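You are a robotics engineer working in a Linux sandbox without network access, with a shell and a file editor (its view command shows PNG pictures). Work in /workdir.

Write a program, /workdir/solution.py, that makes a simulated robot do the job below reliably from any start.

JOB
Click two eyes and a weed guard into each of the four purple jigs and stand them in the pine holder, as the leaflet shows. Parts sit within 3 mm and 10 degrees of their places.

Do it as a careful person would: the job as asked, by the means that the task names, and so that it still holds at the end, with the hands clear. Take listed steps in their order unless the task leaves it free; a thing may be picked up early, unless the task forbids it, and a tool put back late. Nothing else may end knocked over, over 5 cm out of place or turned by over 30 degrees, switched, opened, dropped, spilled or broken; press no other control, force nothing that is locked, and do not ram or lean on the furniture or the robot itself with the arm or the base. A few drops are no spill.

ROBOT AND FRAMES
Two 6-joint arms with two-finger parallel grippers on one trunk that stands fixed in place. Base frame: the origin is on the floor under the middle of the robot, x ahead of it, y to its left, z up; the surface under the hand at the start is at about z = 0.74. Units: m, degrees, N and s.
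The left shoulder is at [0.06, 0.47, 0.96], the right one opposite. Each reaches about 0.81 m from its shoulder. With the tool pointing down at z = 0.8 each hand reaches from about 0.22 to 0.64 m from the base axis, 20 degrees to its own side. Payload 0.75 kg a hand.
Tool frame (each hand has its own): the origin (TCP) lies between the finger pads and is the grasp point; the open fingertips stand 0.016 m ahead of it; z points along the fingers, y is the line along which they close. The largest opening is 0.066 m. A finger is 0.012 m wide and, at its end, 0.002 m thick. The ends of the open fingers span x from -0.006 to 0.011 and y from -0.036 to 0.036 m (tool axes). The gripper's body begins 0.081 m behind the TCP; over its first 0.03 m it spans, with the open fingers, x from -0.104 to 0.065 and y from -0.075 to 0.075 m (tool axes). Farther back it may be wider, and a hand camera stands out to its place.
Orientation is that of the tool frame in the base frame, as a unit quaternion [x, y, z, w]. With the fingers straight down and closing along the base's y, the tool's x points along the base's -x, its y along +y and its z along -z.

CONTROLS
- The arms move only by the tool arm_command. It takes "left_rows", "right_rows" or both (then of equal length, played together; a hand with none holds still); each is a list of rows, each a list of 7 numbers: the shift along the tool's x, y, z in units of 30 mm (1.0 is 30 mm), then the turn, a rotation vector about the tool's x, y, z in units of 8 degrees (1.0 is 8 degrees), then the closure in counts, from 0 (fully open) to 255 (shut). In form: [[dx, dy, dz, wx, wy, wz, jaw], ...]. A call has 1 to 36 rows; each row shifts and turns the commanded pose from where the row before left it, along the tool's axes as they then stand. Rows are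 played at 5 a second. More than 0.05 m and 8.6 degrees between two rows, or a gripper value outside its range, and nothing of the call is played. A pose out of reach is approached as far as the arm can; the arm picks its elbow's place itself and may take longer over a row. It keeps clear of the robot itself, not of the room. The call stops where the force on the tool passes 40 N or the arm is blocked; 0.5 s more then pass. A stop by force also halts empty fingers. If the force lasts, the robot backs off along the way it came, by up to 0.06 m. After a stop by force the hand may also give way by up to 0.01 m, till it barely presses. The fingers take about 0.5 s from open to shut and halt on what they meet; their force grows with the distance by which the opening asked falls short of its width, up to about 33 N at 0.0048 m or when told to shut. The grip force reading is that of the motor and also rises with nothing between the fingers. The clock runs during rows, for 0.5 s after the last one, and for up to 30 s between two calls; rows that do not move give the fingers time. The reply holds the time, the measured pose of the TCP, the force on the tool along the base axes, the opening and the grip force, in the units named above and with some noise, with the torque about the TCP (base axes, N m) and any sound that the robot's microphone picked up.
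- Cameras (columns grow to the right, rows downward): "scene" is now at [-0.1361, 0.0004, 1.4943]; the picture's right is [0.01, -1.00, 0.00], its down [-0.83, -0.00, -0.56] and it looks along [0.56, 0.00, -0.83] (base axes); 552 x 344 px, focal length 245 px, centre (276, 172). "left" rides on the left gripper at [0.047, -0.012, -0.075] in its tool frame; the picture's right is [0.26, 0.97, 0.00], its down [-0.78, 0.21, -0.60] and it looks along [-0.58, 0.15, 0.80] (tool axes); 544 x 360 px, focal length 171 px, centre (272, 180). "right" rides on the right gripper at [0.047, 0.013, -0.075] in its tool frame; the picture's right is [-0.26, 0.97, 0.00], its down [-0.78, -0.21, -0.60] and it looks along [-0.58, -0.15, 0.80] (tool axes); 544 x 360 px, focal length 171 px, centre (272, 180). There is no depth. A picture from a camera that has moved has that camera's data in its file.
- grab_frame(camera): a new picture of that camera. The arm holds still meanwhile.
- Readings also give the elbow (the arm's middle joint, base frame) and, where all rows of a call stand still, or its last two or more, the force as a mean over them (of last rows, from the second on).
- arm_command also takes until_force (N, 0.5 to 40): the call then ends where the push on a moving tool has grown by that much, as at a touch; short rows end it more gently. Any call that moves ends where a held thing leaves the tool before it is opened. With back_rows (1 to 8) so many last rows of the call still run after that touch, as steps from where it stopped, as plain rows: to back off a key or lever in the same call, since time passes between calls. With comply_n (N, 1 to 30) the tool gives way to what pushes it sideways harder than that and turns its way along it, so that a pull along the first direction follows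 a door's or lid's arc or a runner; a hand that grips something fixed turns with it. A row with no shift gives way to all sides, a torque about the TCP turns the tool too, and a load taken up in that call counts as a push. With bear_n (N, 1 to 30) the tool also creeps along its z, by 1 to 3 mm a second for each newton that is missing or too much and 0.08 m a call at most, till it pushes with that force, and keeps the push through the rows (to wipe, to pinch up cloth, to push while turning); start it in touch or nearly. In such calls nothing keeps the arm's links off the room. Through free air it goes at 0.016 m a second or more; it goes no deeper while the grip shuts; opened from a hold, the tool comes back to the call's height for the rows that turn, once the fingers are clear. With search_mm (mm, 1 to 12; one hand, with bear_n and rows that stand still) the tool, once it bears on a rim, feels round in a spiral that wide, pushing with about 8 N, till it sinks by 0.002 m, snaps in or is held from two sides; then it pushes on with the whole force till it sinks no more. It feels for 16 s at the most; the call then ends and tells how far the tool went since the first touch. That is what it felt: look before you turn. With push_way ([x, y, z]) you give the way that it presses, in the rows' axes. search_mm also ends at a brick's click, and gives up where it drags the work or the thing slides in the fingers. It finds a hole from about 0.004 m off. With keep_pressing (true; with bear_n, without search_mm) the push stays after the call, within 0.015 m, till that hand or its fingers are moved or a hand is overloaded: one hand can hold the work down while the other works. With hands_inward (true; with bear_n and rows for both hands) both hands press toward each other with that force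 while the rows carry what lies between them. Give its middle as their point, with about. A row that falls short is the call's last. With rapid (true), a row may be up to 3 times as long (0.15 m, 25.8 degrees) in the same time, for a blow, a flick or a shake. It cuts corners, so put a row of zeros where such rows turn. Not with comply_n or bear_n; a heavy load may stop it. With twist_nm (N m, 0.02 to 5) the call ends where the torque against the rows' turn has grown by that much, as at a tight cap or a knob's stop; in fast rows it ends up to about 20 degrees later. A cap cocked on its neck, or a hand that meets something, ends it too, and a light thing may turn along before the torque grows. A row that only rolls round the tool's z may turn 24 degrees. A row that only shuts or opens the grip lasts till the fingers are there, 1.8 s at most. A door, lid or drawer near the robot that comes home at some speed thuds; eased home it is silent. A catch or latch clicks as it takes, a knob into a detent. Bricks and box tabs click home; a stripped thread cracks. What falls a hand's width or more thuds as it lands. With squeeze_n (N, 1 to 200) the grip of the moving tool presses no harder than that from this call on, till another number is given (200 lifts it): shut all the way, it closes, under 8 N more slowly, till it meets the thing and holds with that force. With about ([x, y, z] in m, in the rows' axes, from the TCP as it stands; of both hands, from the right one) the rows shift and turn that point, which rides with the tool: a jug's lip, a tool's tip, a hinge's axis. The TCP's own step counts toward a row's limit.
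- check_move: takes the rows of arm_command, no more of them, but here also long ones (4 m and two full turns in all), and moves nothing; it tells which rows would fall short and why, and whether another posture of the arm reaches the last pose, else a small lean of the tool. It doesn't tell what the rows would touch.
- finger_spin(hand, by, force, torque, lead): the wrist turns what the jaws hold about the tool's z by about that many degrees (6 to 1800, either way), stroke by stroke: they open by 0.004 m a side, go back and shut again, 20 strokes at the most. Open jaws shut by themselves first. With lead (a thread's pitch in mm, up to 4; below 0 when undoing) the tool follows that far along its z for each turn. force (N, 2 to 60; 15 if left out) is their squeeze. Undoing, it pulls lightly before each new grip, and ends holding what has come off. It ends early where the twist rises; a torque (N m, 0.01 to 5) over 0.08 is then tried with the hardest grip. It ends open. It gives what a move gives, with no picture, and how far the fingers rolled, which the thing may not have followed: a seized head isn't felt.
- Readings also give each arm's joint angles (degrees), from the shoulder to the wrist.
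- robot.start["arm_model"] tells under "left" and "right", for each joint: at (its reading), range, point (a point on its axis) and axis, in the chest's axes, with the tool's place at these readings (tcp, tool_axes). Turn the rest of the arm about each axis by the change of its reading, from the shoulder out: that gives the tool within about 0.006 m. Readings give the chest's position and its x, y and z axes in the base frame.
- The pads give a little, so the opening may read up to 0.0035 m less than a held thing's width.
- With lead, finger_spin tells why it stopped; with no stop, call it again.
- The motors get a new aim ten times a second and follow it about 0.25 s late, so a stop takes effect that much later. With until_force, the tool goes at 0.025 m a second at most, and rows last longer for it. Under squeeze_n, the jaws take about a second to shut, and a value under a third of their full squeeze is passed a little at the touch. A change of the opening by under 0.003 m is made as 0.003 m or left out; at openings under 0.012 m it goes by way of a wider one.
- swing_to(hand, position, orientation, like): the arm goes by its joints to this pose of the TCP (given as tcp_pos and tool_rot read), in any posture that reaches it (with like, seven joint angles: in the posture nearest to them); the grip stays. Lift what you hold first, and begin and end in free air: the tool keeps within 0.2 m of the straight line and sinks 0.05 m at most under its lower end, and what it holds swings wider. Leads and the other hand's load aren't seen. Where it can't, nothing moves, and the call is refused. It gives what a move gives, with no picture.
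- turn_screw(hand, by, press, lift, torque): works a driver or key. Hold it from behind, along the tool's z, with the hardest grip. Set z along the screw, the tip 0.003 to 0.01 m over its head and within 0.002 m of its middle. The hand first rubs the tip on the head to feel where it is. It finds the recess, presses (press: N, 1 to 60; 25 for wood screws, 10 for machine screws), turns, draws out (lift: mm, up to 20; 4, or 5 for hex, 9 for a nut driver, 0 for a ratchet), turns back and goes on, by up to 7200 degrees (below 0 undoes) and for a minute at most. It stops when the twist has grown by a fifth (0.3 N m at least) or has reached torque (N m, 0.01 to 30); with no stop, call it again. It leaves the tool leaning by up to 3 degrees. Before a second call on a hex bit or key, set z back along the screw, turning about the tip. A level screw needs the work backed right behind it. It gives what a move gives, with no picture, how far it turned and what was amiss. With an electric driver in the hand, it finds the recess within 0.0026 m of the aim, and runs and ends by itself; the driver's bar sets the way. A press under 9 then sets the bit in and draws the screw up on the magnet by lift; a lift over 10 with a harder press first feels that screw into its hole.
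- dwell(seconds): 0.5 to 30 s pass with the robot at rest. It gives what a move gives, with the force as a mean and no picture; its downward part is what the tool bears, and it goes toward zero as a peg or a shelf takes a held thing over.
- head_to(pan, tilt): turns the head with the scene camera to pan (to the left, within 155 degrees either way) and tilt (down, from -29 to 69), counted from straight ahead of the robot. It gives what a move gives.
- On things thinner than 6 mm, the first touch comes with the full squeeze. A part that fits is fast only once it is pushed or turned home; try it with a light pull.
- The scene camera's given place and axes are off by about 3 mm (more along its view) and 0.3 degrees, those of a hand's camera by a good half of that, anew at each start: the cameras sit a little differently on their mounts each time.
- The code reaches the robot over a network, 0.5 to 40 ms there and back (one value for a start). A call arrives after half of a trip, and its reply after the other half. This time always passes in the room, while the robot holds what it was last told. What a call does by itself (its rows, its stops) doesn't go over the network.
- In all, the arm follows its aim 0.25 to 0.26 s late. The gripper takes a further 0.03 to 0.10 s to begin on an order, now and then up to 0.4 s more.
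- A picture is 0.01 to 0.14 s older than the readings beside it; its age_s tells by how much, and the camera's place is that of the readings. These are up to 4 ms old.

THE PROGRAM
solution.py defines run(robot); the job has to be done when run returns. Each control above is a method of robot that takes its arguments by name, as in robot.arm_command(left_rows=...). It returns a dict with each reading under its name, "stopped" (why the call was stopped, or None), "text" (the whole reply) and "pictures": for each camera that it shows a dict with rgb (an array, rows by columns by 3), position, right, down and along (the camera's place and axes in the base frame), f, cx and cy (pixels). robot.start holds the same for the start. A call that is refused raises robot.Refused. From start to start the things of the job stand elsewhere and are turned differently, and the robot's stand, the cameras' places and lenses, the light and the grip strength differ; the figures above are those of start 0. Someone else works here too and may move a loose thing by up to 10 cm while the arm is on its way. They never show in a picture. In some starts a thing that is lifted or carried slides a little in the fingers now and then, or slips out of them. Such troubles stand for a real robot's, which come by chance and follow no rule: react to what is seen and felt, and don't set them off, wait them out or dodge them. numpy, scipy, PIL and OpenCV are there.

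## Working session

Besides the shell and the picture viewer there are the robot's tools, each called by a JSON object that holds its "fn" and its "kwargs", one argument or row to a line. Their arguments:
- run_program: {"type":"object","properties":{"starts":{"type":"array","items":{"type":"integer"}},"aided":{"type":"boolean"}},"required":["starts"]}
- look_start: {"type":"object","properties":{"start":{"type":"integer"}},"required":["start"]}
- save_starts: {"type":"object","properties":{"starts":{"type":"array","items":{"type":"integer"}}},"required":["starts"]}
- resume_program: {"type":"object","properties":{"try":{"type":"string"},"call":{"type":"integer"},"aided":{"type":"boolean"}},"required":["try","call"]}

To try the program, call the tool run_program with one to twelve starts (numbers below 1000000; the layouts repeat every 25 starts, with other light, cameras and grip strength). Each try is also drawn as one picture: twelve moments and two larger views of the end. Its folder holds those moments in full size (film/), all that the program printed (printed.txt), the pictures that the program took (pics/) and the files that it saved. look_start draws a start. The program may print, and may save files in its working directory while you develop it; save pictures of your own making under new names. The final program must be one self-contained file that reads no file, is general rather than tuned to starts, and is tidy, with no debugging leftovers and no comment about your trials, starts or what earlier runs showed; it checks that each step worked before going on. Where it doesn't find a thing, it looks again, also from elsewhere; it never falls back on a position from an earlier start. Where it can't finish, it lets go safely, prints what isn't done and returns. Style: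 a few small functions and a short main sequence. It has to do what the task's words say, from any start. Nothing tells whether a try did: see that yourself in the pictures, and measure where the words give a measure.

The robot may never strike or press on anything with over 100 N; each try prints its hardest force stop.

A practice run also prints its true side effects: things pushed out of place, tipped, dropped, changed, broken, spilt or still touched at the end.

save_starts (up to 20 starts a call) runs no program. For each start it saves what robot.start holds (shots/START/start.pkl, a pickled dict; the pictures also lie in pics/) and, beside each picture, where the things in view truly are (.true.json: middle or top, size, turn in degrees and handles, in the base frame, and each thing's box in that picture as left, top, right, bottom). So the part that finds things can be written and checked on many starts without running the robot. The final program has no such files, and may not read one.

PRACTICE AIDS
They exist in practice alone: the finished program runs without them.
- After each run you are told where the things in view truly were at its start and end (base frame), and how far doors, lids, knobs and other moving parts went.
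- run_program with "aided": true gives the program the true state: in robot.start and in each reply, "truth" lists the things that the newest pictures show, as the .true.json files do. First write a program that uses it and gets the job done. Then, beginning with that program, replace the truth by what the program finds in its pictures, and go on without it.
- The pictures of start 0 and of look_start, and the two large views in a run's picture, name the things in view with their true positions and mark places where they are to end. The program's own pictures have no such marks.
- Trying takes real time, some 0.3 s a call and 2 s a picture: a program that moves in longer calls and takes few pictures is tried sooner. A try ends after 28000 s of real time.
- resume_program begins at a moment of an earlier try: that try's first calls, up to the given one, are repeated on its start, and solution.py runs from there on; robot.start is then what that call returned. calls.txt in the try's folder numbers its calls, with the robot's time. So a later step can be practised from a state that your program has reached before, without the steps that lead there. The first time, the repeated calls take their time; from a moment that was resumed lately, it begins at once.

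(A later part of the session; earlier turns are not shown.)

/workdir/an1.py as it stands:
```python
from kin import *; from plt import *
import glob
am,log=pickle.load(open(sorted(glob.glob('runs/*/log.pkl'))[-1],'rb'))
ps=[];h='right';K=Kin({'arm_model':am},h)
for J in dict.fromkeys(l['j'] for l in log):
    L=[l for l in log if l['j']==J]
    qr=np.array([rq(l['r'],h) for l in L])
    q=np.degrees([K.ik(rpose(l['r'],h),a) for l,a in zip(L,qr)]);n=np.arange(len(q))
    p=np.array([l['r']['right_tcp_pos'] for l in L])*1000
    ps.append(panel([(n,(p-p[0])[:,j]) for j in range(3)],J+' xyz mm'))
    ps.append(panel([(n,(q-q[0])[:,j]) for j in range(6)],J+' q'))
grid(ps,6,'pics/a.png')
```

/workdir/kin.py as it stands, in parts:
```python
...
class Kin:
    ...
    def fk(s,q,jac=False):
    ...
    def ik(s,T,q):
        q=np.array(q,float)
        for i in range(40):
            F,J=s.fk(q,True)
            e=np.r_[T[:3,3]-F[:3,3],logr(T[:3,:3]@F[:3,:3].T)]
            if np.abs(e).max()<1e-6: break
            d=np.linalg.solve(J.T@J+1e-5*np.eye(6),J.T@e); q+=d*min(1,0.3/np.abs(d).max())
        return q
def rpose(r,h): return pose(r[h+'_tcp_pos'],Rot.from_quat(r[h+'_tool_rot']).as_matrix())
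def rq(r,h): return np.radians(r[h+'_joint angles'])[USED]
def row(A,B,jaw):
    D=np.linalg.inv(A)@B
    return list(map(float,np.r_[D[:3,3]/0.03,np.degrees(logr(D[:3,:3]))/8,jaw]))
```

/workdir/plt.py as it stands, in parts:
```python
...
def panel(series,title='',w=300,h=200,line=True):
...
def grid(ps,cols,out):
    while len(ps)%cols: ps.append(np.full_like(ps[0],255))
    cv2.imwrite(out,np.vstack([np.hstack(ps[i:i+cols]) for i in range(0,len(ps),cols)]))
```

{"fn": "run_program", "kwargs": {
  "starts": [0]
}}

```text
start 0: the program ran to its end; ended at 199 s after 176 calls; force stops 0; side effects: none; picture: runs/008_start0/film.png
truly, at the start (base frame, m): pine jig holder middle [0.471, -0.002, 0.756], turned -11.0 degrees; musky jig middle [0.408, 0.306, 0.764], turned -68.0 degrees; musky jig middle [0.45, 0.317, 0.764], turned -73.0 degrees; musky jig middle [0.495, 0.339, 0.764], turned -66.0 degrees; musky jig middle [0.537, 0.349, 0.764], turned -71.0 degrees; stem eye middle [0.425, -0.233, 0.763], turned -78.0 degrees; stem eye middle [0.479, -0.221, 0.763], turned -78.0 degrees; stem eye middle [0.434, -0.272, 0.763], turned -78.0 degrees; stem eye middle [0.488, -0.26, 0.763], turned -78.0 degrees; long weed guard middle [0.556, -0.244, 0.785], turned -78.0 degrees; stem eye middle [0.442, -0.311, 0.763], turned -78.0 degrees; stem eye middle [0.496, -0.3, 0.763], turned -78.0 degrees; long weed guard middle [0.565, -0.287, 0.785], turned -78.0 degrees; stem eye middle [0.451, -0.35, 0.763], turned -78.0 degrees; stem eye middle [0.505, -0.339, 0.763], turned -78.0 degrees; long weed guard middle [0.574, -0.33, 0.785], turned -78.0 degrees
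truly, at the end (base frame, m): pine jig holder middle [0.471, -0.002, 0.756], turned -11.0 degrees; musky jig middle [0.408, 0.306, 0.764], turned -68.0 degrees; musky jig middle [0.45, 0.317, 0.764], turned -73.0 degrees; musky jig middle [0.495, 0.339, 0.764], turned -66.0 degrees; musky jig middle [0.537, 0.349, 0.764], turned -71.0 degrees; stem eye middle [0.425, -0.233, 0.763], turned -78.0 degrees; stem eye middle [0.434, -0.272, 0.763], turned -78.0 degrees; jig board middle [0.464, 0.328, 0.747], turned -70.0 degrees; eye and guard board middle [0.502, -0.278, 0.752], turned -78.0 degrees; jig leaflet middle [0.758, 0.078, 0.873], turned -90.0 degrees
```

```bash
cd /workdir; python3 an1.py
```

```text
(no output)
```

View /workdir/pics/a.png

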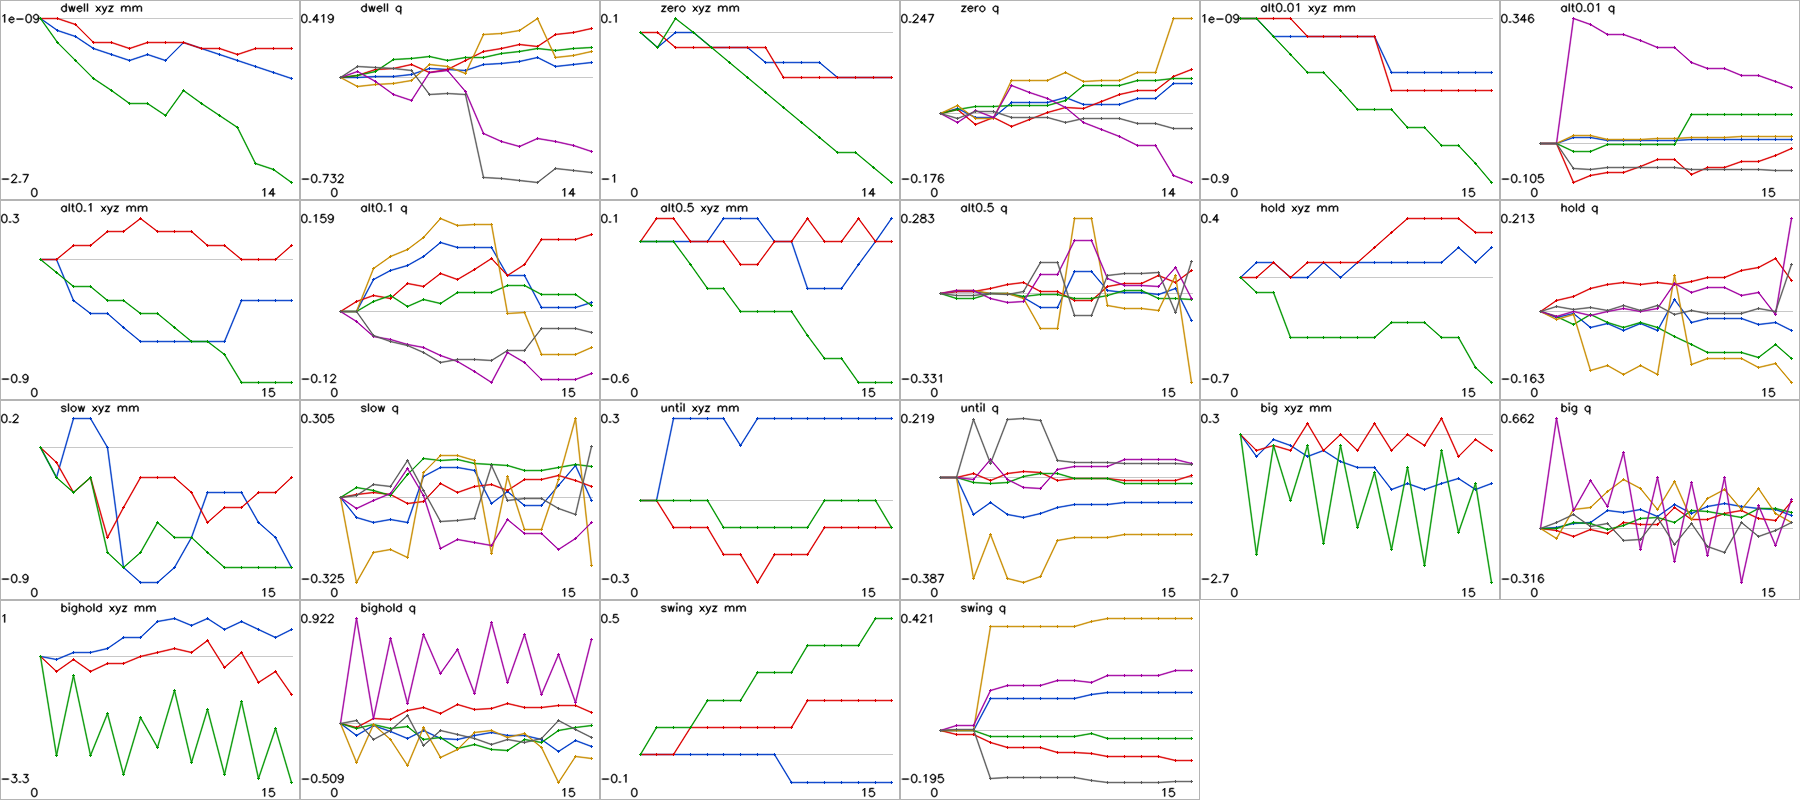

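```bash
cd /workdir; cat kin.py > solution.py; cat >> solution.py <<'E'
def run(robot):
    log=[]; rng=np.random.default_rng(int(robot.start['left_tcp_pos'][0]*1e4))
    for h,sg in (('left',1),('right',-1)):
        o='left' if h=='right' else 'right'
        robot.swing_to(hand=o,position=[0.33,-sg*0.47,1.0],orientation=[0,1,0,0])
        K=Kin(robot.start,h); n=0
        while n<14:
            c=np.radians([rng.uniform(5,60),rng.uniform(-10,55),rng.uniform(40,135),rng.uniform(-100,100),rng.choice([-1,1])*rng.uniform(25,90),rng.uniform(-120,120)])
            C=K.fk(c); p=C[:3,3]
            if not(0.25<p[0]<0.52 and -0.1<sg*p[1]<0.45 and 0.93<p[2]<1.08): continue
            like=np.insert(np.degrees(c),2,0)
            try: r=robot.swing_to(hand=h,position=list(p),orientation=list(Rot.from_matrix(C[:3,:3]).as_quat()),like=list(like))
            except robot.Refused as e: print(e); continue
            if np.abs(rq(r,h)-c).max()>0.2: print('other posture',r['stopped']); continue
            n+=1; s=rng.choice([-1,1],6)
            for k in range(3):
                s=-s; step=s*np.radians([1.2,3.6,2,2,2,2])
                rows=[]
                for i in range(2):
                    c=c+step/2; N=K.fk(c); rows.append(row(C,N,0)); C=N
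                r=robot.arm_command(**{h+'_rows':rows+[[0]*7]})
                log.append(dict(h=h,k=k,s=s,c=c.copy(),r={k:v for k,v in r.items() if k.startswith(h) or k in('time','stopped')}))
    pickle.dump((robot.start['arm_model'],log),open('log.pkl','wb'))
E
```

```text
(no output)
```

{"fn": "run_program", "kwargs": {
  "starts": [0,6,10]
}}

```text
start 0: the program ran to its end; ended at 174 s after 116 calls; force stops 0; side effects: none; picture: runs/009_start0/film.png
truly, at the start (base frame, m): pine jig holder middle [0.471, -0.002, 0.756], turned -11.0 degrees; musky jig middle [0.408, 0.306, 0.764], turned -68.0 degrees; musky jig middle [0.45, 0.317, 0.764], turned -73.0 degrees; musky jig middle [0.495, 0.339, 0.764], turned -66.0 degrees; musky jig middle [0.537, 0.349, 0.764], turned -71.0 degrees; stem eye middle [0.425, -0.233, 0.763], turned -78.0 degrees; stem eye middle [0.479, -0.221, 0.763], turned -78.0 degrees; stem eye middle [0.434, -0.272, 0.763], turned -78.0 degrees; stem eye middle [0.488, -0.26, 0.763], turned -78.0 degrees; long weed guard middle [0.556, -0.244, 0.785], turned -78.0 degrees; stem eye middle [0.442, -0.311, 0.763], turned -78.0 degrees; stem eye middle [0.496, -0.3, 0.763], turned -78.0 degrees; long weed guard middle [0.565, -0.287, 0.785], turned -78.0 degrees; stem eye middle [0.451, -0.35, 0.763], turned -78.0 degrees; stem eye middle [0.505, -0.339, 0.763], turned -78.0 degrees; long weed guard middle [0.574, -0.33, 0.785], turned -78.0 degrees
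truly, at the end (base frame, m): pine jig holder middle [0.471, -0.002, 0.756], turned -11.0 degrees; musky jig middle [0.408, 0.306, 0.764], turned -68.0 degrees; musky jig middle [0.45, 0.317, 0.764], turned -73.0 degrees; musky jig middle [0.495, 0.339, 0.764], turned -66.0 degrees; musky jig middle [0.537, 0.349, 0.764], turned -71.0 degrees; stem eye middle [0.425, -0.233, 0.763], turned -78.0 degrees; stem eye middle [0.479, -0.221, 0.763], turned -78.0 degrees; long weed guard middle [0.546, -0.201, 0.785], turned -78.0 degrees; stem eye middle [0.434, -0.272, 0.763], turned -78.0 degrees; long weed guard middle [0.556, -0.244, 0.785], turned -78.0 degrees; long weed guard middle [0.565, -0.287, 0.785], turned -78.0 degrees; jig board middle [0.464, 0.328, 0.747], turned -70.0 degrees; eye and guard board middle [0.502, -0.278, 0.752], turned -78.0 degrees; jig leaflet middle [0.758, 0.078, 0.873], turned -90.0 degrees
it found no way there; nothing moved
it found no way there; nothing moved

start 6: the program ran to its end; ended at 174 s after 116 calls; force stops 0; side effects: none; picture: runs/009_start6/film.png
truly, at the start (base frame, m): pine jig holder middle [0.611, 0.048, 0.756], turned 77.0 degrees; musky jig middle [0.473, 0.377, 0.764], turned -112.0 degrees; musky jig middle [0.51, 0.355, 0.764], turned -117.0 degrees; musky jig middle [0.558, 0.339, 0.764], turned -110.0 degrees; musky jig middle [0.595, 0.317, 0.764], turned -115.0 degrees; stem eye middle [0.466, -0.233, 0.763], turned -84.0 degrees; stem eye middle [0.521, -0.228, 0.763], turned -84.0 degrees; long weed guard middle [0.59, -0.215, 0.785], turned -84.0 degrees; stem eye middle [0.471, -0.273, 0.763], turned -84.0 degrees; stem eye middle [0.525, -0.268, 0.763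], turned -84.0 degrees; long weed guard middle [0.595, -0.258, 0.785], turned -84.0 degrees; stem eye middle [0.475, -0.313, 0.763], turned -84.0 degrees; stem eye middle [0.529, -0.307, 0.763], turned -84.0 degrees; long weed guard middle [0.599, -0.302, 0.785], turned -84.0 degrees; stem eye middle [0.479, -0.353, 0.763], turned -84.0 degrees; stem eye middle [0.534, -0.347, 0.763], turned -84.0 degrees
truly, at the end (base frame, m): pine jig holder middle [0.611, 0.048, 0.756], turned 77.0 degrees; musky jig middle [0.473, 0.377, 0.764], turned -112.0 degrees; musky jig middle [0.51, 0.355, 0.764], turned -117.0 degrees; musky jig middle [0.558, 0.339, 0.764], turned -110.0 degrees; musky jig middle [0.595, 0.317, 0.764], turned -115.0 degrees; stem eye middle [0.466, -0.233, 0.763], turned -84.0 degrees; stem eye middle [0.521, -0.228, 0.763], turned -84.0 degrees; stem eye middle [0.471, -0.273, 0.763], turned -84.0 degrees; stem eye middle [0.525, -0.268, 0.763], turned -84.0 degrees; long weed guard middle [0.595, -0.258, 0.785], turned -84.0 degrees; stem eye middle [0.475, -0.313, 0.763], turned -84.0 degrees; stem eye middle [0.529, -0.307, 0.763], turned -84.0 degrees; long weed guard middle [0.599, -0.302, 0.785], turned -84.0 degrees; stem eye middle [0.479, -0.353, 0.763], turned -84.0 degrees; stem eye middle [0.534, -0.347, 0.763], turned -84.0 degrees; long weed guard middle [0.604, -0.346, 0.785], turned -84.0 degrees
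it found no way there; nothing moved
it found no way there; nothing moved

start 10: the program ran to its end; ended at 174 s after 117 calls; force stops 0; side effects: none; picture: runs/009_start10/film.png
truly, at the start (base frame, m): pine jig holder middle [0.526, 0.011, 0.756], turned 126.0 degrees; musky jig middle [0.51, 0.395, 0.764], turned -88.0 degrees; musky jig middle [0.553, 0.391, 0.764], turned -93.0 degrees; musky jig middle [0.603, 0.396, 0.764], turned -86.0 degrees; musky jig middle [0.646, 0.392, 0.764], turned -91.0 degrees; stem eye middle [0.435, -0.203, 0.763], turned -92.0 degrees; stem eye middle [0.49, -0.206, 0.763], turned -92.0 degrees; long weed guard middle [0.56, -0.202, 0.785], turned -92.0 degrees; stem eye middle [0.433, -0.243, 0.763], turned -92.0 degrees; stem eye middle [0.488, -0.246, 0.763], turned -92.0 degrees; stem eye middle [0.432, -0.283, 0.763], turned -92.0 degrees; stem eye middle [0.487, -0.286, 0.763], turned -92.0 degrees; long weed guard middle [0.557, -0.29, 0.785], turned -92.0 degrees; stem eye middle [0.43, -0.323, 0.763], turned -92.0 degrees; stem eye middle [0.485, -0.325, 0.763], turned -92.0 degrees; long weed guard middle [0.555, -0.334, 0.785], turned -92.0 degrees
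truly, at the end (base frame, m): pine jig holder middle [0.526, 0.011, 0.756], turned 126.0 degrees; musky jig middle [0.51, 0.395, 0.764], turned -88.0 degrees; musky jig middle [0.553, 0.391, 0.764], turned -93.0 degrees; musky jig middle [0.603, 0.396, 0.764], turned -86.0 degrees; musky jig middle [0.646, 0.392, 0.764], turned -91.0 degrees; stem eye middle [0.435, -0.203, 0.763], turned -92.0 degrees; stem eye middle [0.49, -0.206, 0.763], turned -92.0 degrees; long weed guard middle [0.56, -0.202, 0.785], turned -92.0 degrees; stem eye middle [0.433, -0.243, 0.763], turned -92.0 degrees; stem eye middle [0.488, -0.246, 0.763], turned -92.0 degrees; long weed guard middle [0.558, -0.246, 0.785], turned -92.0 degrees; stem eye middle [0.432, -0.283, 0.763], turned -92.0 degrees; stem eye middle [0.487, -0.286, 0.763], turned -92.0 degrees; stem eye middle [0.43, -0.323, 0.763], turned -92.0 degrees; stem eye middle [0.485, -0.325, 0.763], turned -92.0 degrees; eye and guard board middle [0.498, -0.266, 0.752], turned -92.0 degrees
it found no way there; nothing moved
it found no way there; nothing moved
it found no way there; nothing moved
```

```bash
cd /workdir; cat > an1.py <<'E'
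from kin import *; from plt import *
import glob
np.set_printoptions(precision=2,suppress=True,linewidth=150)
D=[]
for n,f in enumerate(sorted(glob.glob('runs/*/log.pkl'))[-3:]):
    am,log=pickle.load(open(f,'rb'))
    for l in log:
        h=l['h'];K=Kin({'arm_model':am},h);q=K.ik(rpose(l['r'],h),rq(l['r'],h))
        T,J=K.fk(q,True)
        wr=T[:3,3]-0.2*T[:3,2]
        Jw=J[2]+np.cross(J[3:].T,wr-T[:3,3])[:,2]; Jw[3:]=0
        Jx=np.cross(J[3:].T,T[:3,0])[:,2]
        el=np.array(l['r'][h+'_elbow']); Je=np.zeros(6); Je[1]=-np.hypot(el[0]-0.06,abs(el[1])-0.47)*np.sign(q[1]+0.19)
        D.append(dict(n=n*2+(h=='right'),s=l['s'],k=l['k'],d=np.degrees(l['c']-q),F=np.array([J[2],Jw,Je,Jx]).T,e=np.degrees(q-rq(l['r'],h))))
print(np.std([x['e'] for x in D],0),np.mean([x['e'] for x in D],0))
ps=[]
for j in range(6):
    ps.append(panel([([x['F'][j,0] if j else i for i,x in enumerate(D) if x['n']==n and x['k']],[x['d'][j] for x in D if x['n']==n and x['k']]) for n in range(6)],f'{j}',500,330,False))
    for n in list(range(6))+[None]:
        X=[x for x in D if x['k'] and (n is None or x['n']==n)]
        A=np.array([np.r_[x['F'][j],x['s'][j],x['s'][j]*abs(x['F'][j,0]),x['s'][j]*abs(x['F'][j,1])] for x in X]);y=np.array([x['d'][j] for x in X])
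        w=np.linalg.lstsq(A,y,rcond=1e-6)[0]
        if n is None or j in(1,2): print(j,n,w,np.std(y-A@w).round(3))
grid(ps,3,'pics/a.png')
pickle.dump(D,open('fric.pkl','wb'))
E
python3 an1.py
```

```text
[0.04 0.05 0.06 0.09 0.07 0.1 ] [ 0.    0.   -0.   -0.    0.    0.01]
0 None [0.   0.   0.   0.   0.16 0.   0.  ] 0.15
1 0 [-0.12  2.85  1.12  0.19  0.37  0.43  1.45] 0.179
1 1 [ 0.98  2.09 -0.16 -0.05  0.47 -0.49  2.03] 0.141
1 2 [ 0.78  1.98  0.99  0.01  0.57 -1.22  2.71] 0.074
1 3 [-0.55  3.04  2.01 -0.01  0.52  0.62  0.87] 0.12
1 4 [ 0.8   1.98  0.12 -0.09  0.31  1.22  0.23] 0.121
1 5 [1.63 0.27 2.27 0.02 0.42 0.24 1.06] 0.14
1 None [ 0.65  1.99  0.88 -0.02  0.45  0.04  1.5 ] 0.178
2 0 [ 0.95  0.11 -0.   -0.18  0.55  0.05 -0.74] 0.214
2 1 [ 0.44  0.32  0.    0.09  0.56  0.92 -1.98] 0.341
2 2 [ 0.79  0.29 -0.    0.   -0.03  1.07  0.51] 0.158
2 3 [ 1.52 -0.84 -0.   -0.11  1.16 -0.89 -1.61] 0.269
2 4 [ 0.17  1.34  0.   -0.03  0.33 -0.32  0.86] 0.199
2 5 [-0.18  1.71 -0.   -0.01  0.5   0.62 -1.3 ] 0.155
2 None [ 0.75  0.31  0.   -0.02  0.4   0.33 -0.45] 0.254
3 None [ 2.14  0.    0.   -0.06  0.07  0.62  0.  ] 0.306
4 None [ 1.    0.   -0.   -0.16  0.25 -0.12  0.  ] 0.194
5 None [-669.7     0.      0.     -0.09    0.16 -493.04    0.  ] 0.324
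```

View /workdir/pics/a.png

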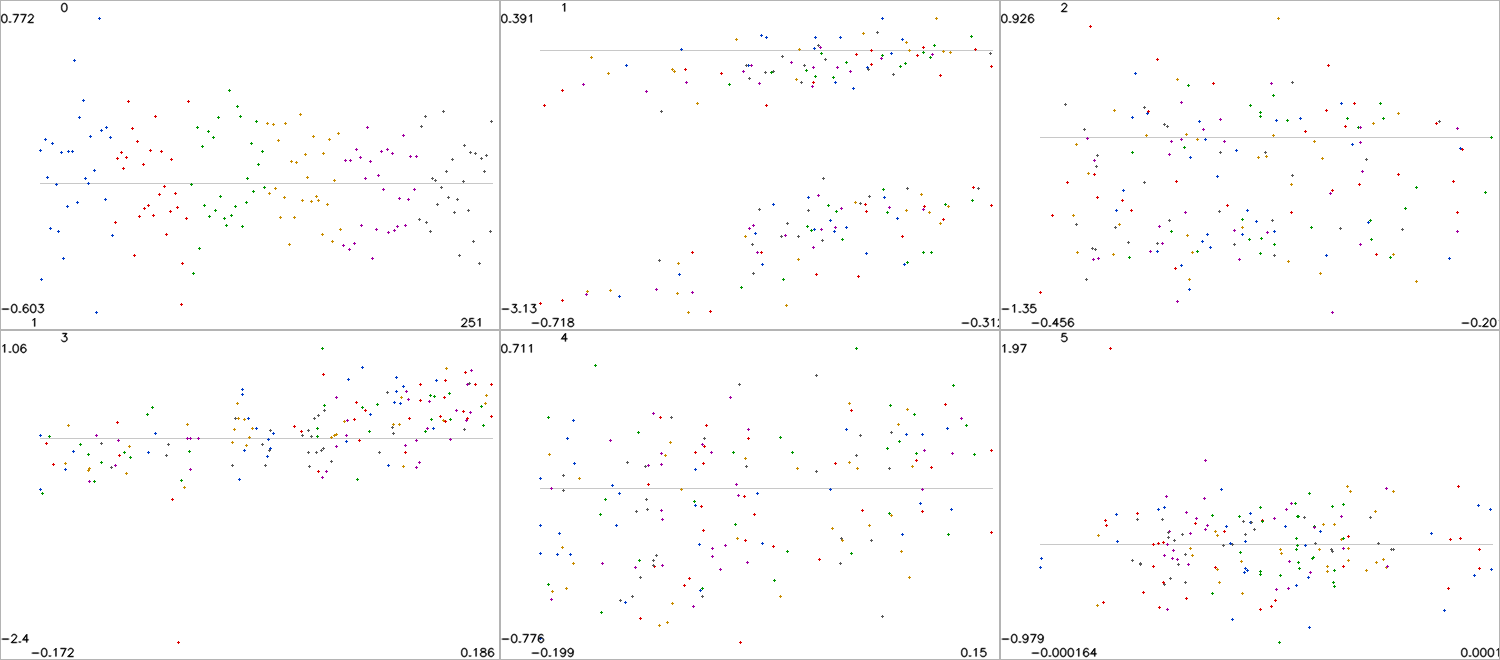

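```bash
cd /workdir; python3 -c "
import pickle
am,log=pickle.load(open('runs/008_start0/log.pkl','rb'))
for l in log[5:15]+log[94:104]:
    r=l['r'];print(l['j'],r['right_tcp_pos'],r['right_tool_rot'],r['right_joint angles'],r['right_elbow'])
"
```

```text
dwell [0.3304, -0.0213, 0.9262] [-0.383, 0.669, 0.321, 0.551] [58.3, 21.8, 0.0, 125.7, -2.4, -46.7, 1.7] [0.148, -0.328, 1.2163]
dwell [0.3305, -0.0212, 0.9262] [-0.383, 0.669, 0.321, 0.551] [58.3, 21.8, 0.0, 125.7, -2.4, -46.7, 1.7] [0.148, -0.328, 1.2163]
dwell [0.3304, -0.0212, 0.926] [-0.383, 0.668, 0.321, 0.551] [58.3, 21.8, 0.0, 125.7, -2.4, -46.7, 1.7] [0.148, -0.328, 1.2163]
dwell [0.3307, -0.0212, 0.9264] [-0.384, 0.666, 0.319, 0.554] [58.3, 21.9, 0.0, 125.7, -2.1, -47.1, 1.1] [0.148, -0.328, 1.2163]
dwell [0.3306, -0.0213, 0.9262] [-0.384, 0.666, 0.319, 0.554] [58.3, 21.9, 0.0, 125.8, -2.1, -47.1, 1.1] [0.148, -0.328, 1.2163]
dwell [0.3305, -0.0213, 0.926] [-0.384, 0.666, 0.319, 0.554] [58.3, 21.9, 0.0, 125.8, -2.1, -47.1, 1.1] [0.148, -0.328, 1.2163]
dwell [0.3304, -0.0214, 0.9258] [-0.384, 0.667, 0.319, 0.554] [58.3, 22.0, 0.0, 125.8, -2.1, -47.1, 1.1] [0.148, -0.328, 1.2163]
dwell [0.3303, -0.0213, 0.9252] [-0.385, 0.666, 0.319, 0.553] [58.3, 22.0, 0.0, 125.8, -2.1, -47.2, 1.1] [0.148, -0.327, 1.2158]
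dwell [0.3302, -0.0213, 0.9251] [-0.385, 0.666, 0.319, 0.553] [58.4, 22.0, 0.0, 125.8, -2.1, -47.2, 1.1] [0.148, -0.327, 1.2158]
dwell [0.3301, -0.0213, 0.9249] [-0.385, 0.666, 0.319, 0.553] [58.4, 22.0, 0.0, 125.8, -2.1, -47.2, 1.1] [0.148, -0.327, 1.2158]
slow [0.3294, -0.0213, 0.9204] [-0.386, 0.669, 0.317, 0.55] [58.5, 22.5, 0.0, 125.8, -1.9, -47.1, 1.0] [0.1488, -0.3252, 1.214]
slow [0.3292, -0.0214, 0.9202] [-0.388, 0.668, 0.317, 0.55] [58.5, 22.5, 0.0, 125.8, -2.1, -47.1, 1.0] [0.1488, -0.3252, 1.214]
slow [0.3296, -0.0216, 0.9201] [-0.387, 0.669, 0.317, 0.55] [58.4, 22.5, 0.0, 125.9, -2.1, -47.1, 1.0] [0.1488, -0.3252, 1.214]
slow [0.3296, -0.0215, 0.9202] [-0.387, 0.669, 0.317, 0.55] [58.4, 22.5, 0.0, 125.8, -2.1, -47.1, 1.0] [0.1488, -0.3252, 1.214]
slow [0.3294, -0.0219, 0.9197] [-0.387, 0.67, 0.317, 0.549] [58.4, 22.5, 0.0, 125.9, -2.1, -47.1, 1.0] [0.1488, -0.3252, 1.214]
slow [0.3286, -0.0217, 0.9196] [-0.386, 0.67, 0.317, 0.549] [58.6, 22.5, 0.0, 125.9, -1.8, -47.1, 1.0] [0.1488, -0.3252, 1.214]
slow [0.3285, -0.0215, 0.9197] [-0.386, 0.669, 0.317, 0.55] [58.5, 22.5, 0.0, 125.9, -2.0, -47.2, 1.0] [0.1488, -0.3252, 1.214]
slow [0.3285, -0.0215, 0.9199] [-0.386, 0.669, 0.317, 0.55] [58.5, 22.5, 0.0, 125.9, -2.0, -47.2, 1.0] [0.1488, -0.3252, 1.214]
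slow [0.3286, -0.0215, 0.9198] [-0.386, 0.669, 0.317, 0.55] [58.5, 22.5, 0.0, 125.9, -2.0, -47.2, 1.0] [0.1488, -0.3252, 1.214]
slow [0.3288, -0.0216, 0.9198] [-0.387, 0.669, 0.318, 0.55] [58.5, 22.5, 0.0, 125.9, -2.1, -47.2, 1.0] [0.1488, -0.3252, 1.214]
```

```bash
cd /workdir; cat > arm.py <<'E'
import numpy as np, pickle, time, cv2
from scipy.spatial.transform import Rotation as Rot
inv=np.linalg.inv; norm=np.linalg.norm; rad=np.radians; deg=np.degrees
def unit(v): return np.asarray(v,float)/norm(v)
def pose(p=(0,0,0),R=np.eye(3)):
    T=np.eye(4); T[:3,:3]=R; T[:3,3]=p; return T
def rv(v): return cv2.Rodrigues(np.asarray(v,float))[0]
def logr(R): return Rot.from_matrix(R).as_rotvec()
DOWN=np.diag([-1.,1,-1])
def ori(yaw=0,pitch=0,spin=0):
    return rv([0,0,rad(yaw)])@rv([0,-rad(pitch),0])@rv([0,0,rad(spin)])@DOWN
def gap(A,B): return np.r_[B[:3,3]-A[:3,3],logr(B[:3,:3]@A[:3,:3].T)]
def step(A,d): return pose(A[:3,3]+d[:3],rv(d[3:])@A[:3,:3])
USED=[0,1,3,4,5,6]
class Kin:
    def __init__(s,start,hand):
        m=start['arm_model'][hand]
        s.q0=rad(m['at'])[USED]; s.pt=np.array(m['point'])[USED]+[0,0,0.96]
        a=np.array(m['axis'])[USED]; s.ax=a/norm(a,axis=1)[:,None]
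        s.lim=rad(m['range'])[USED]
        s.T0=pose(np.array(m['tcp'])+[0,0,0.96],Rot.from_matrix(np.array(m['tool_axes']).T).as_matrix())
    def fk(s,q,jac=False):
        T=np.eye(4); A=[];P=[]
        for a,p,d in zip(s.ax,s.pt,q-s.q0):
            A.append(T[:3,:3]@a); P.append(T[:3,:3]@p+T[:3,3])
            R=rv(a*d); T=T@pose(p-R@p,R)
        T=T@s.T0
        if not jac: return T
        A=np.array(A);P=np.array(P)
        return T,np.vstack([np.cross(A,T[:3,3]-P).T,A.T])
    def ik(s,T,q):
        q=np.array(q,float)
        for i in range(40):
            F,J=s.fk(q,True); e=gap(F,T)
            if np.abs(e).max()<1e-6: break
            d=np.linalg.solve(J.T@J+1e-5*np.eye(6),J.T@e); q+=d*min(1,0.3/np.abs(d).max())
        return q
def rpose(r,h): return pose(r[h+'_tcp_pos'],Rot.from_quat(r[h+'_tool_rot']).as_matrix())
def rq(r,h): return rad(r[h+'_joint angles'])[USED]
def row(A,B,jaw):
    D=inv(A)@B
    return list(map(float,np.r_[D[:3,3]/0.03,deg(logr(D[:3,:3]))/8,jaw]))
NOISE=np.diag([2e-4]*3+[rad(0.2)]*3)**2
EDGE_SD=rad([0.06,0.2,0.15,0.1,0.1,0.1])
class Arm(Kin):
    def __init__(s,robot,hand):
        super().__init__(robot.start,hand); s.robot=robot; s.hand=hand; s.jaw=0
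        s.r=robot.start; s.q=rq(s.r,hand); s.c=s.q+s.band(s.q)[0]
        s.edge=np.zeros((2,6)); s.P=np.diag(np.r_[np.full(6,1e-3),EDGE_SD,EDGE_SD]**2)
    def band(s,q):
        T,J=s.fk(q,True); Jz=J[2]; Jw=Jz+np.cross(J[3:].T,-0.2*T[:3,2])[:,2]; Jx=np.cross(J[3:].T,T[:3,0])[:,2]
        mid=np.array([0,0.65,0.75,2.14,1.0,0])*Jz+np.array([0,2.0,0.31,0,0,0])*Jw+np.array([0,0,0,-.06,-.16,-.09])*Jx
        mid[1]-=0.27*np.sin(q[1]+0.19)
        w=np.array([0.16,0.45+1.5*abs(Jw[1]),0.39,0.13,0.23,0.14])
        return rad(mid),rad(w)
    @property
    def T(s): return s.fk(s.q)
    def observe(s):
        T,J=s.fk(s.q,True); H=np.hstack([J,np.zeros((6,12))])
        G=s.P@H.T@inv(H@s.P@H.T+NOISE); dx=G@gap(T,rpose(s.r,s.hand))
        s.q=s.q+dx[:6]; s.edge+=dx[6:].reshape(2,6); s.P=(np.eye(18)-G@H)@s.P
    def resync(s):
        s.q=s.ik(rpose(s.r,s.hand),rq(s.r,s.hand))
        s.edge*=0.5; s.P=np.diag(np.r_[np.full(6,2e-3),EDGE_SD,EDGE_SD]**2)
    def swing(s,q):
        c=q+s.band(q)[0]; C=s.fk(c)
        s.r=s.robot.swing_to(hand=s.hand,position=C[:3,3].tolist(),orientation=Rot.from_matrix(C[:3,:3]).as_quat().tolist(),like=np.insert(deg(c),2,0).tolist())
        s.c=c; s.resync()
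    def play(s,cs,**kw):
        rows=[];C=s.fk(s.c)
        for c in cs:
            N=s.fk(c); rows.append(row(C,N,s.jaw)); C=N
        for i in range(0,len(rows),36):
            s.r=s.robot.arm_command(**{s.hand+'_rows':rows[i:i+36]},**kw)
            if s.r['stopped']: print('STOPPED',s.r['stopped'])
        s.c=cs[-1]
    def move(s,T,speed=0.03,hold=2,centre=True):
        A=s.T; d=gap(A,T); n=int(max(norm(d[:3])/speed,norm(d[3:])/rad(6)))+1
        q=s.q; cs=[]; sign=np.zeros(6)
        for i in range(1,n+1):
            qn=s.ik(step(A,d*i/n),q); dq=qn-q; q=qn
            sign=np.where(np.abs(dq)>rad(0.015),np.sign(dq),sign)
            mid,w=s.band(q); e=np.where(sign>0,s.edge[0]+w,np.where(sign<0,s.edge[1]-w,s.edge.mean(0)))
            cs.append(q+mid+e)
        cs+=[cs[-1]]*hold
        if centre: cs.append(q+mid+s.edge.mean(0))
        s.play(cs)
        far=np.abs(q-s.q).max()
        F=np.eye(18)
        for j in np.flatnonzero(sign): F[j,j]=0; F[j,(6 if sign[j]>0 else 12)+j]=-1
        s.P[6:,6:]+=np.diag(np.r_[EDGE_SD,EDGE_SD]**2)*min(1,0.02+far)
        s.P=F@s.P@F.T; s.P[:6,:6]+=np.diag(EDGE_SD*0.15)**2; s.q=q
        s.observe()
    def go(s,T,tol=4e-4,tries=5,**kw):
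        for i in range(tries):
            s.move(T,**kw); e=gap(s.T,T)
            if norm(e[:3])<tol and norm(e[3:])<rad(0.7): break
        return i+1
    def grip(s,width,n=4,**kw):
        s.jaw=float(np.clip(255*(1-width/0.066),0,255)); s.play([s.c]*n,**kw); return s.r[s.hand+'_width']
    def look(s): return s.robot.grab_frame(camera=s.hand)['pictures'][s.hand]
E
cat arm.py > solution.py; cat >> solution.py <<'E'
def run(robot):
    rng=np.random.default_rng(0); L,R=Arm(robot,'left'),Arm(robot,'right'); log=[]
    L.swing(L.ik(pose([0.35,0.45,0.97],ori()),L.q))
    for a,T0 in ((R,pose([0.46,-0.28,0.82],ori())),(R,pose([0.40,-0.05,0.88],ori(50,40)))):
        a.swing(a.ik(step(T0,np.r_[0,0,.04,0,0,0]),a.q)); a.go(T0)
        for k in range(10):
            T=step(T0,np.r_[unit(rng.normal(size=3))*[0.012,0.003][k%2],0,0,0])
            es=[]
            for tg in (T,T0):
                for i in range(3):
                    a.move(tg); es.append(norm(gap(rpose(a.r,a.hand),tg)[:3])*1000)
            print(np.round(es,1),deg(a.edge).round(2).tolist() if k==9 else '')
            t=time.time(); log.append((a.look(),a.T,rpose(a.r,a.hand)))
        print(time.time()-t)
    pickle.dump(log,open('log.pkl','wb'))
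E
cat > an1.py <<'E'
from arm import *; import glob
log=pickle.load(open(sorted(glob.glob('runs/*/log.pkl'))[-1],'rb'))
np.set_printoptions(precision=2,suppress=True,linewidth=150)
for L in (log[:10],log[10:]):
    g0=cv2.cvtColor(L[0][0]['rgb'],cv2.COLOR_RGB2GRAY); m=np.zeros_like(g0); m[30:150,180:360]=255
    m[cv2.erode(g0,np.ones((15,15)))<5]=0
    p0=cv2.goodFeaturesToTrack(g0,25,0.05,6,mask=m)
    for pic,T,Tr in L:
        g=cv2.cvtColor(pic['rgb'],cv2.COLOR_RGB2GRAY); p,st,_=cv2.calcOpticalFlowPyrLK(g0,g,p0,None,winSize=(11,11))
        a=gap(L[0][1],T);b=gap(L[0][2],Tr)
        print('px',np.median((p-p0)[:,0],0),'filt',a[:3]*1e3,deg(a[3:]),'read',b[:3]*1e3,deg(b[3:]))
E
```

```text
(no output)
```

{"fn": "run_program", "kwargs": {
  "starts": [0]
}}

```text
start 0: the program ran to its end; ended at 182 s after 153 calls; force stops 0; side effects: none; picture: runs/010_start0/film.png
truly, at the start (base frame, m): pine jig holder middle [0.471, -0.002, 0.756], turned -11.0 degrees; musky jig middle [0.408, 0.306, 0.764], turned -68.0 degrees; musky jig middle [0.45, 0.317, 0.764], turned -73.0 degrees; musky jig middle [0.495, 0.339, 0.764], turned -66.0 degrees; musky jig middle [0.537, 0.349, 0.764], turned -71.0 degrees; stem eye middle [0.425, -0.233, 0.763], turned -78.0 degrees; stem eye middle [0.479, -0.221, 0.763], turned -78.0 degrees; stem eye middle [0.434, -0.272, 0.763], turned -78.0 degrees; stem eye middle [0.488, -0.26, 0.763], turned -78.0 degrees; long weed guard middle [0.556, -0.244, 0.785], turned -78.0 degrees; stem eye middle [0.442, -0.311, 0.763], turned -78.0 degrees; stem eye middle [0.496, -0.3, 0.763], turned -78.0 degrees; long weed guard middle [0.565, -0.287, 0.785], turned -78.0 degrees; stem eye middle [0.451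, -0.35, 0.763], turned -78.0 degrees; stem eye middle [0.505, -0.339, 0.763], turned -78.0 degrees; long weed guard middle [0.574, -0.33, 0.785], turned -78.0 degrees
truly, at the end (base frame, m): pine jig holder middle [0.471, -0.002, 0.756], turned -11.0 degrees; musky jig middle [0.408, 0.306, 0.764], turned -68.0 degrees; musky jig middle [0.45, 0.317, 0.764], turned -73.0 degrees; musky jig middle [0.495, 0.339, 0.764], turned -66.0 degrees; musky jig middle [0.537, 0.349, 0.764], turned -71.0 degrees; stem eye middle [0.425, -0.233, 0.763], turned -78.0 degrees; stem eye middle [0.434, -0.272, 0.763], turned -78.0 degrees; eye and guard board middle [0.502, -0.278, 0.752], turned -78.0 degrees; jig board middle [0.464, 0.328, 0.747], turned -70.0 degrees; jig leaflet middle [0.758, 0.078, 0.873], turned -90.0 degrees
[3.7 2.4 1.1 2.9 1.7 0.9] 
[1.5 1.8 1.  1.6 0.7 1.5] 
[3.9 1.6 1.3 1.  1.4 1.1] 
[0.6 1.7 1.  0.5 0.3 0.8] 
[1.  1.4 1.  2.6 0.5 1.6] 
[0.5 1.  2.6 1.2 1.7 0.2] 
[0.2 0.2 0.6 2.3 2.5 1. ] 
[2.1 0.5 0.8 2.5 1.2 0.9] 
[0.9 2.2 0.6 0.8 0.6 2.8] 
[2.8 0.6 0.5 1.3 1.2 0.3] [[0.05, 0.01, 0.04, -0.04, -0.47, -0.01], [0.11, -0.25, 0.16, 0.03, 0.55, -0.01]]
0.47221803665161133
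[2.4 1.6 1.5 3.2 1.9 1.5] 
[1.8 1.4 0.8 2.5 1.  4.2] 
[2.7 0.6 0.7 1.9 1.1 1.7] 
[0.7 3.6 0.8 1.2 2.6 1.1] 
[1.2 0.5 0.3 1.8 1.1 1. ] 
[2.5 1.  2.  0.5 0.9 1.2] 
[0.4 0.3 2.7 1.5 2.  1.1] 
[3.4 2.8 0.7 1.1 0.5 2.4] 
[1.6 0.7 1.5 1.  1.8 2.5] 
[1.1 0.8 0.6 1.7 0.9 0.6] [[-0.06, -0.12, -0.1, -0.19, -0.1, -0.13], [0.06, -0.09, 0.22, 0.32, 0.34, 0.15]]
0.43820691108703613
```

```bash
cd /workdir; python3 an1.py
```

```text
px [0. 0.] filt [0. 0. 0.] [0. 0. 0.] read [0. 0. 0.] [0. 0. 0.]
px [ 0.39 -3.57] filt [ 0.85 -0.63 -0.33] [-0.07 -0.09  0.01] read [ 1.5 -1.1 -0.6] [-0.11 -0.23  0.11]
px [-1.09 -1.87] filt [ 0.65  0.09 -0.52] [-0.01 -0.05  0.01] read [ 1.1  0.2 -0.7] [0.   0.11 0.  ]
px [-0.01 -0.11] filt [ 0.27 -0.15 -0.27] [-0.02 -0.01  0.01] read [ 0.4 -0.2 -0.4] [0.11 0.23 0.  ]
px [-1.66 -4.07] filt [1.4  0.34 1.18] [ 0.08 -0.28  0.05] read [1.9 0.4 1.3] [ 0.11 -0.23  0.23]
px [-0.97 -1.01] filt [0.58 0.06 0.24] [ 0.02 -0.09  0.04] read [0.8 0.1 0.2] [0.23 0.23 0.23]
px [-1.8  -3.29] filt [1.21 0.33 0.85] [ 0.07 -0.23  0.03] read [1.5 0.4 0.8] [ 0.11 -0.23  0.11]
px [ 0.43 -0.88] filt [ 0.13 -0.38  0.06] [-0.04 -0.02  0.03] read [ 0.2 -0.7  0.1] [ 0.11 -0.    0.11]
px [ 0.67 -0.28] filt [ 0.03 -0.63 -1.99] [-0.15  0.16  0.  ] read [ 0.6 -1.  -2.3] [-0.23  0.46 -0.  ]
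px [-0.13 -0.71] filt [0.48 0.03 0.14] [-0.   -0.06  0.01] read [0.7 0.1 0.1] [-0.11  0.34  0.  ]
px [0. 0.] filt [0. 0. 0.] [0. 0. 0.] read [0. 0. 0.] [0. 0. 0.]
px [-2.79 -1.57] filt [0.43 1.64 2.35] [ 0.33 -0.15 -0.  ] read [0.3 2.3 2.4] [0.1  0.29 0.1 ]
px [-0.25  0.92] filt [-0.62  0.07  0.68] [ 0.05  0.04 -0.  ] read [-1.1  0.1  0.8] [-0.16  0.09 -0.06]
px [-1.67  3.36] filt [-1.31  0.27 -1.25] [-0.08  0.18  0.04] read [-2.   0.7 -1.3] [-0.14  0.45  0.15]
px [-0.08  1.42] filt [-0.68 -0.11  0.04] [ 0.02  0.1  -0.04] read [-1.1 -0.2  0.1] [ 0.11  0.21 -0.19]
px [0.01 1.92] filt [-0.21 -0.3  -1.  ] [-0.05  0.11 -0.05] read [-0.1 -0.4 -1.1] [0.1  0.05 0.04]
px [-0.43  3.83] filt [-1.31 -0.51 -1.33] [-0.14  0.22 -0.01] read [-2.  -0.5 -1.3] [-0.01  0.28  0.02]
px [-2.12  4.57] filt [-1.7   0.18 -1.23] [-0.1   0.2   0.07] read [-3.4  0.9 -1.2] [-0.34  0.2   0.31]
px [0.56 5.15] filt [-1.32 -1.17 -2.81] [-0.28  0.29 -0.02] read [-1.7 -1.3 -2.9] [-0.21  0.19 -0.05]
px [-0.34  3.27] filt [-1.01 -0.17 -1.26] [-0.08  0.2  -0.03] read [-1.6  0.  -1.3] [-0.05  0.3  -0.25]
```

```bash
cd /workdir; cat arm.py > solution.py; cat >> solution.py <<'E'
def run(robot):
    rng=np.random.default_rng(0); L,R=Arm(robot,'left'),Arm(robot,'right'); log=[]
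    L.swing(L.ik(pose([0.35,0.45,0.97],ori()),L.q))
    a=R; T0=pose([0.40,-0.1,0.92],ori(50,10))
    a.swing(a.ik(T0,a.q)); a.go(T0)
    for j in range(5):
        q=a.ik(rpose(a.r,a.hand),a.q); mid,w=a.band(q); c0=q+mid; a.play([c0]*2)
        J=a.fk(q,True)[1]; e=np.eye(6)[j]; st=0.0006/norm(J[:3,j]); n=int(2*w[j]/st)+8
        c=c0.copy()
        for s in [1]*n+[-1]*n+[1]*(n//2):
            c=c+s*st*e; a.play([c]); log.append((j,'sweep',c,rpose(a.r,a.hand),J,a.r['right_ft_force']))
        for k in range(24):
            c=c+rng.choice([-1,1])*(w[j]*rng.uniform(0,2)+st*rng.uniform(0,5))*e; a.play([c]*3); log.append((j,'rand',c,rpose(a.r,a.hand),J,a.r['right_ft_force']))
    pickle.dump(log,open('log.pkl','wb'))
E
cat > an1.py <<'E'
from arm import *; from plt import *; import glob
log=pickle.load(open(sorted(glob.glob('runs/*/log.pkl'))[-1],'rb'))
ps=[[],[],[]]
for j in range(5):
    L=[l for l in log if l[0]==j]; J=L[0][4][:3,j]; k=norm(J)*1000
    p=np.array([l[3][:3,3] for l in L]); p=(p-p[0])*1000; q=p@unit(J); c=np.array([l[2][j]-L[0][2][j] for l in L])*k
    off=p-np.outer(q,unit(J)); s=np.array([l[1]=='sweep' for l in L]); n=np.arange(len(L))
    ps[0].append(panel([(c[s],q[s])],f'{j} q vs c (mm)',360,280))
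    i=np.flatnonzero(~s)
    ps[1].append(panel([(c[i]-q[i-1],q[i]-q[i-1])],'dq vs c-qprev',360,280,False))
    ps[2].append(panel([(n,off[:,a]) for a in range(3)],'off axis',360,280))
grid(sum(ps,[]),5,'pics/a.png')
E
```

```text
(no output)
```

{"fn": "run_program", "kwargs": {
  "starts": [0]
}}

```text
start 0: the program ran to its end; ended at 316 s after 353 calls; force stops 0; side effects: none; picture: runs/011_start0/film.png
truly, at the start (base frame, m): pine jig holder middle [0.471, -0.002, 0.756], turned -11.0 degrees; musky jig middle [0.408, 0.306, 0.764], turned -68.0 degrees; musky jig middle [0.45, 0.317, 0.764], turned -73.0 degrees; musky jig middle [0.495, 0.339, 0.764], turned -66.0 degrees; musky jig middle [0.537, 0.349, 0.764], turned -71.0 degrees; stem eye middle [0.425, -0.233, 0.763], turned -78.0 degrees; stem eye middle [0.479, -0.221, 0.763], turned -78.0 degrees; stem eye middle [0.434, -0.272, 0.763], turned -78.0 degrees; stem eye middle [0.488, -0.26, 0.763], turned -78.0 degrees; long weed guard middle [0.556, -0.244, 0.785], turned -78.0 degrees; stem eye middle [0.442, -0.311, 0.763], turned -78.0 degrees; stem eye middle [0.496, -0.3, 0.763], turned -78.0 degrees; long weed guard middle [0.565, -0.287, 0.785], turned -78.0 degrees; stem eye middle [0.451, -0.35, 0.763], turned -78.0 degrees; stem eye middle [0.505, -0.339, 0.763], turned -78.0 degrees; long weed guard middle [0.574, -0.33, 0.785], turned -78.0 degrees
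truly, at the end (base frame, m): pine jig holder middle [0.471, -0.002, 0.756], turned -11.0 degrees; musky jig middle [0.408, 0.306, 0.764], turned -68.0 degrees; musky jig middle [0.45, 0.317, 0.764], turned -73.0 degrees; musky jig middle [0.495, 0.339, 0.764], turned -66.0 degrees; musky jig middle [0.537, 0.349, 0.764], turned -71.0 degrees; stem eye middle [0.425, -0.233, 0.763], turned -78.0 degrees; stem eye middle [0.479, -0.221, 0.763], turned -78.0 degrees; long weed guard middle [0.546, -0.201, 0.785], turned -78.0 degrees; stem eye middle [0.434, -0.272, 0.763], turned -78.0 degrees; stem eye middle [0.488, -0.26, 0.763], turned -78.0 degrees; long weed guard middle [0.556, -0.244, 0.785], turned -78.0 degrees; long weed guard middle [0.565, -0.287, 0.785], turned -78.0 degrees; eye and guard board middle [0.502, -0.278, 0.752], turned -78.0 degrees; jig board middle [0.464, 0.328, 0.747], turned -70.0 degrees; jig leaflet middle [0.758, 0.078, 0.873], turned -90.0 degrees
```

```bash
cd /workdir; python3 an1.py
```

```text
(no output)
```

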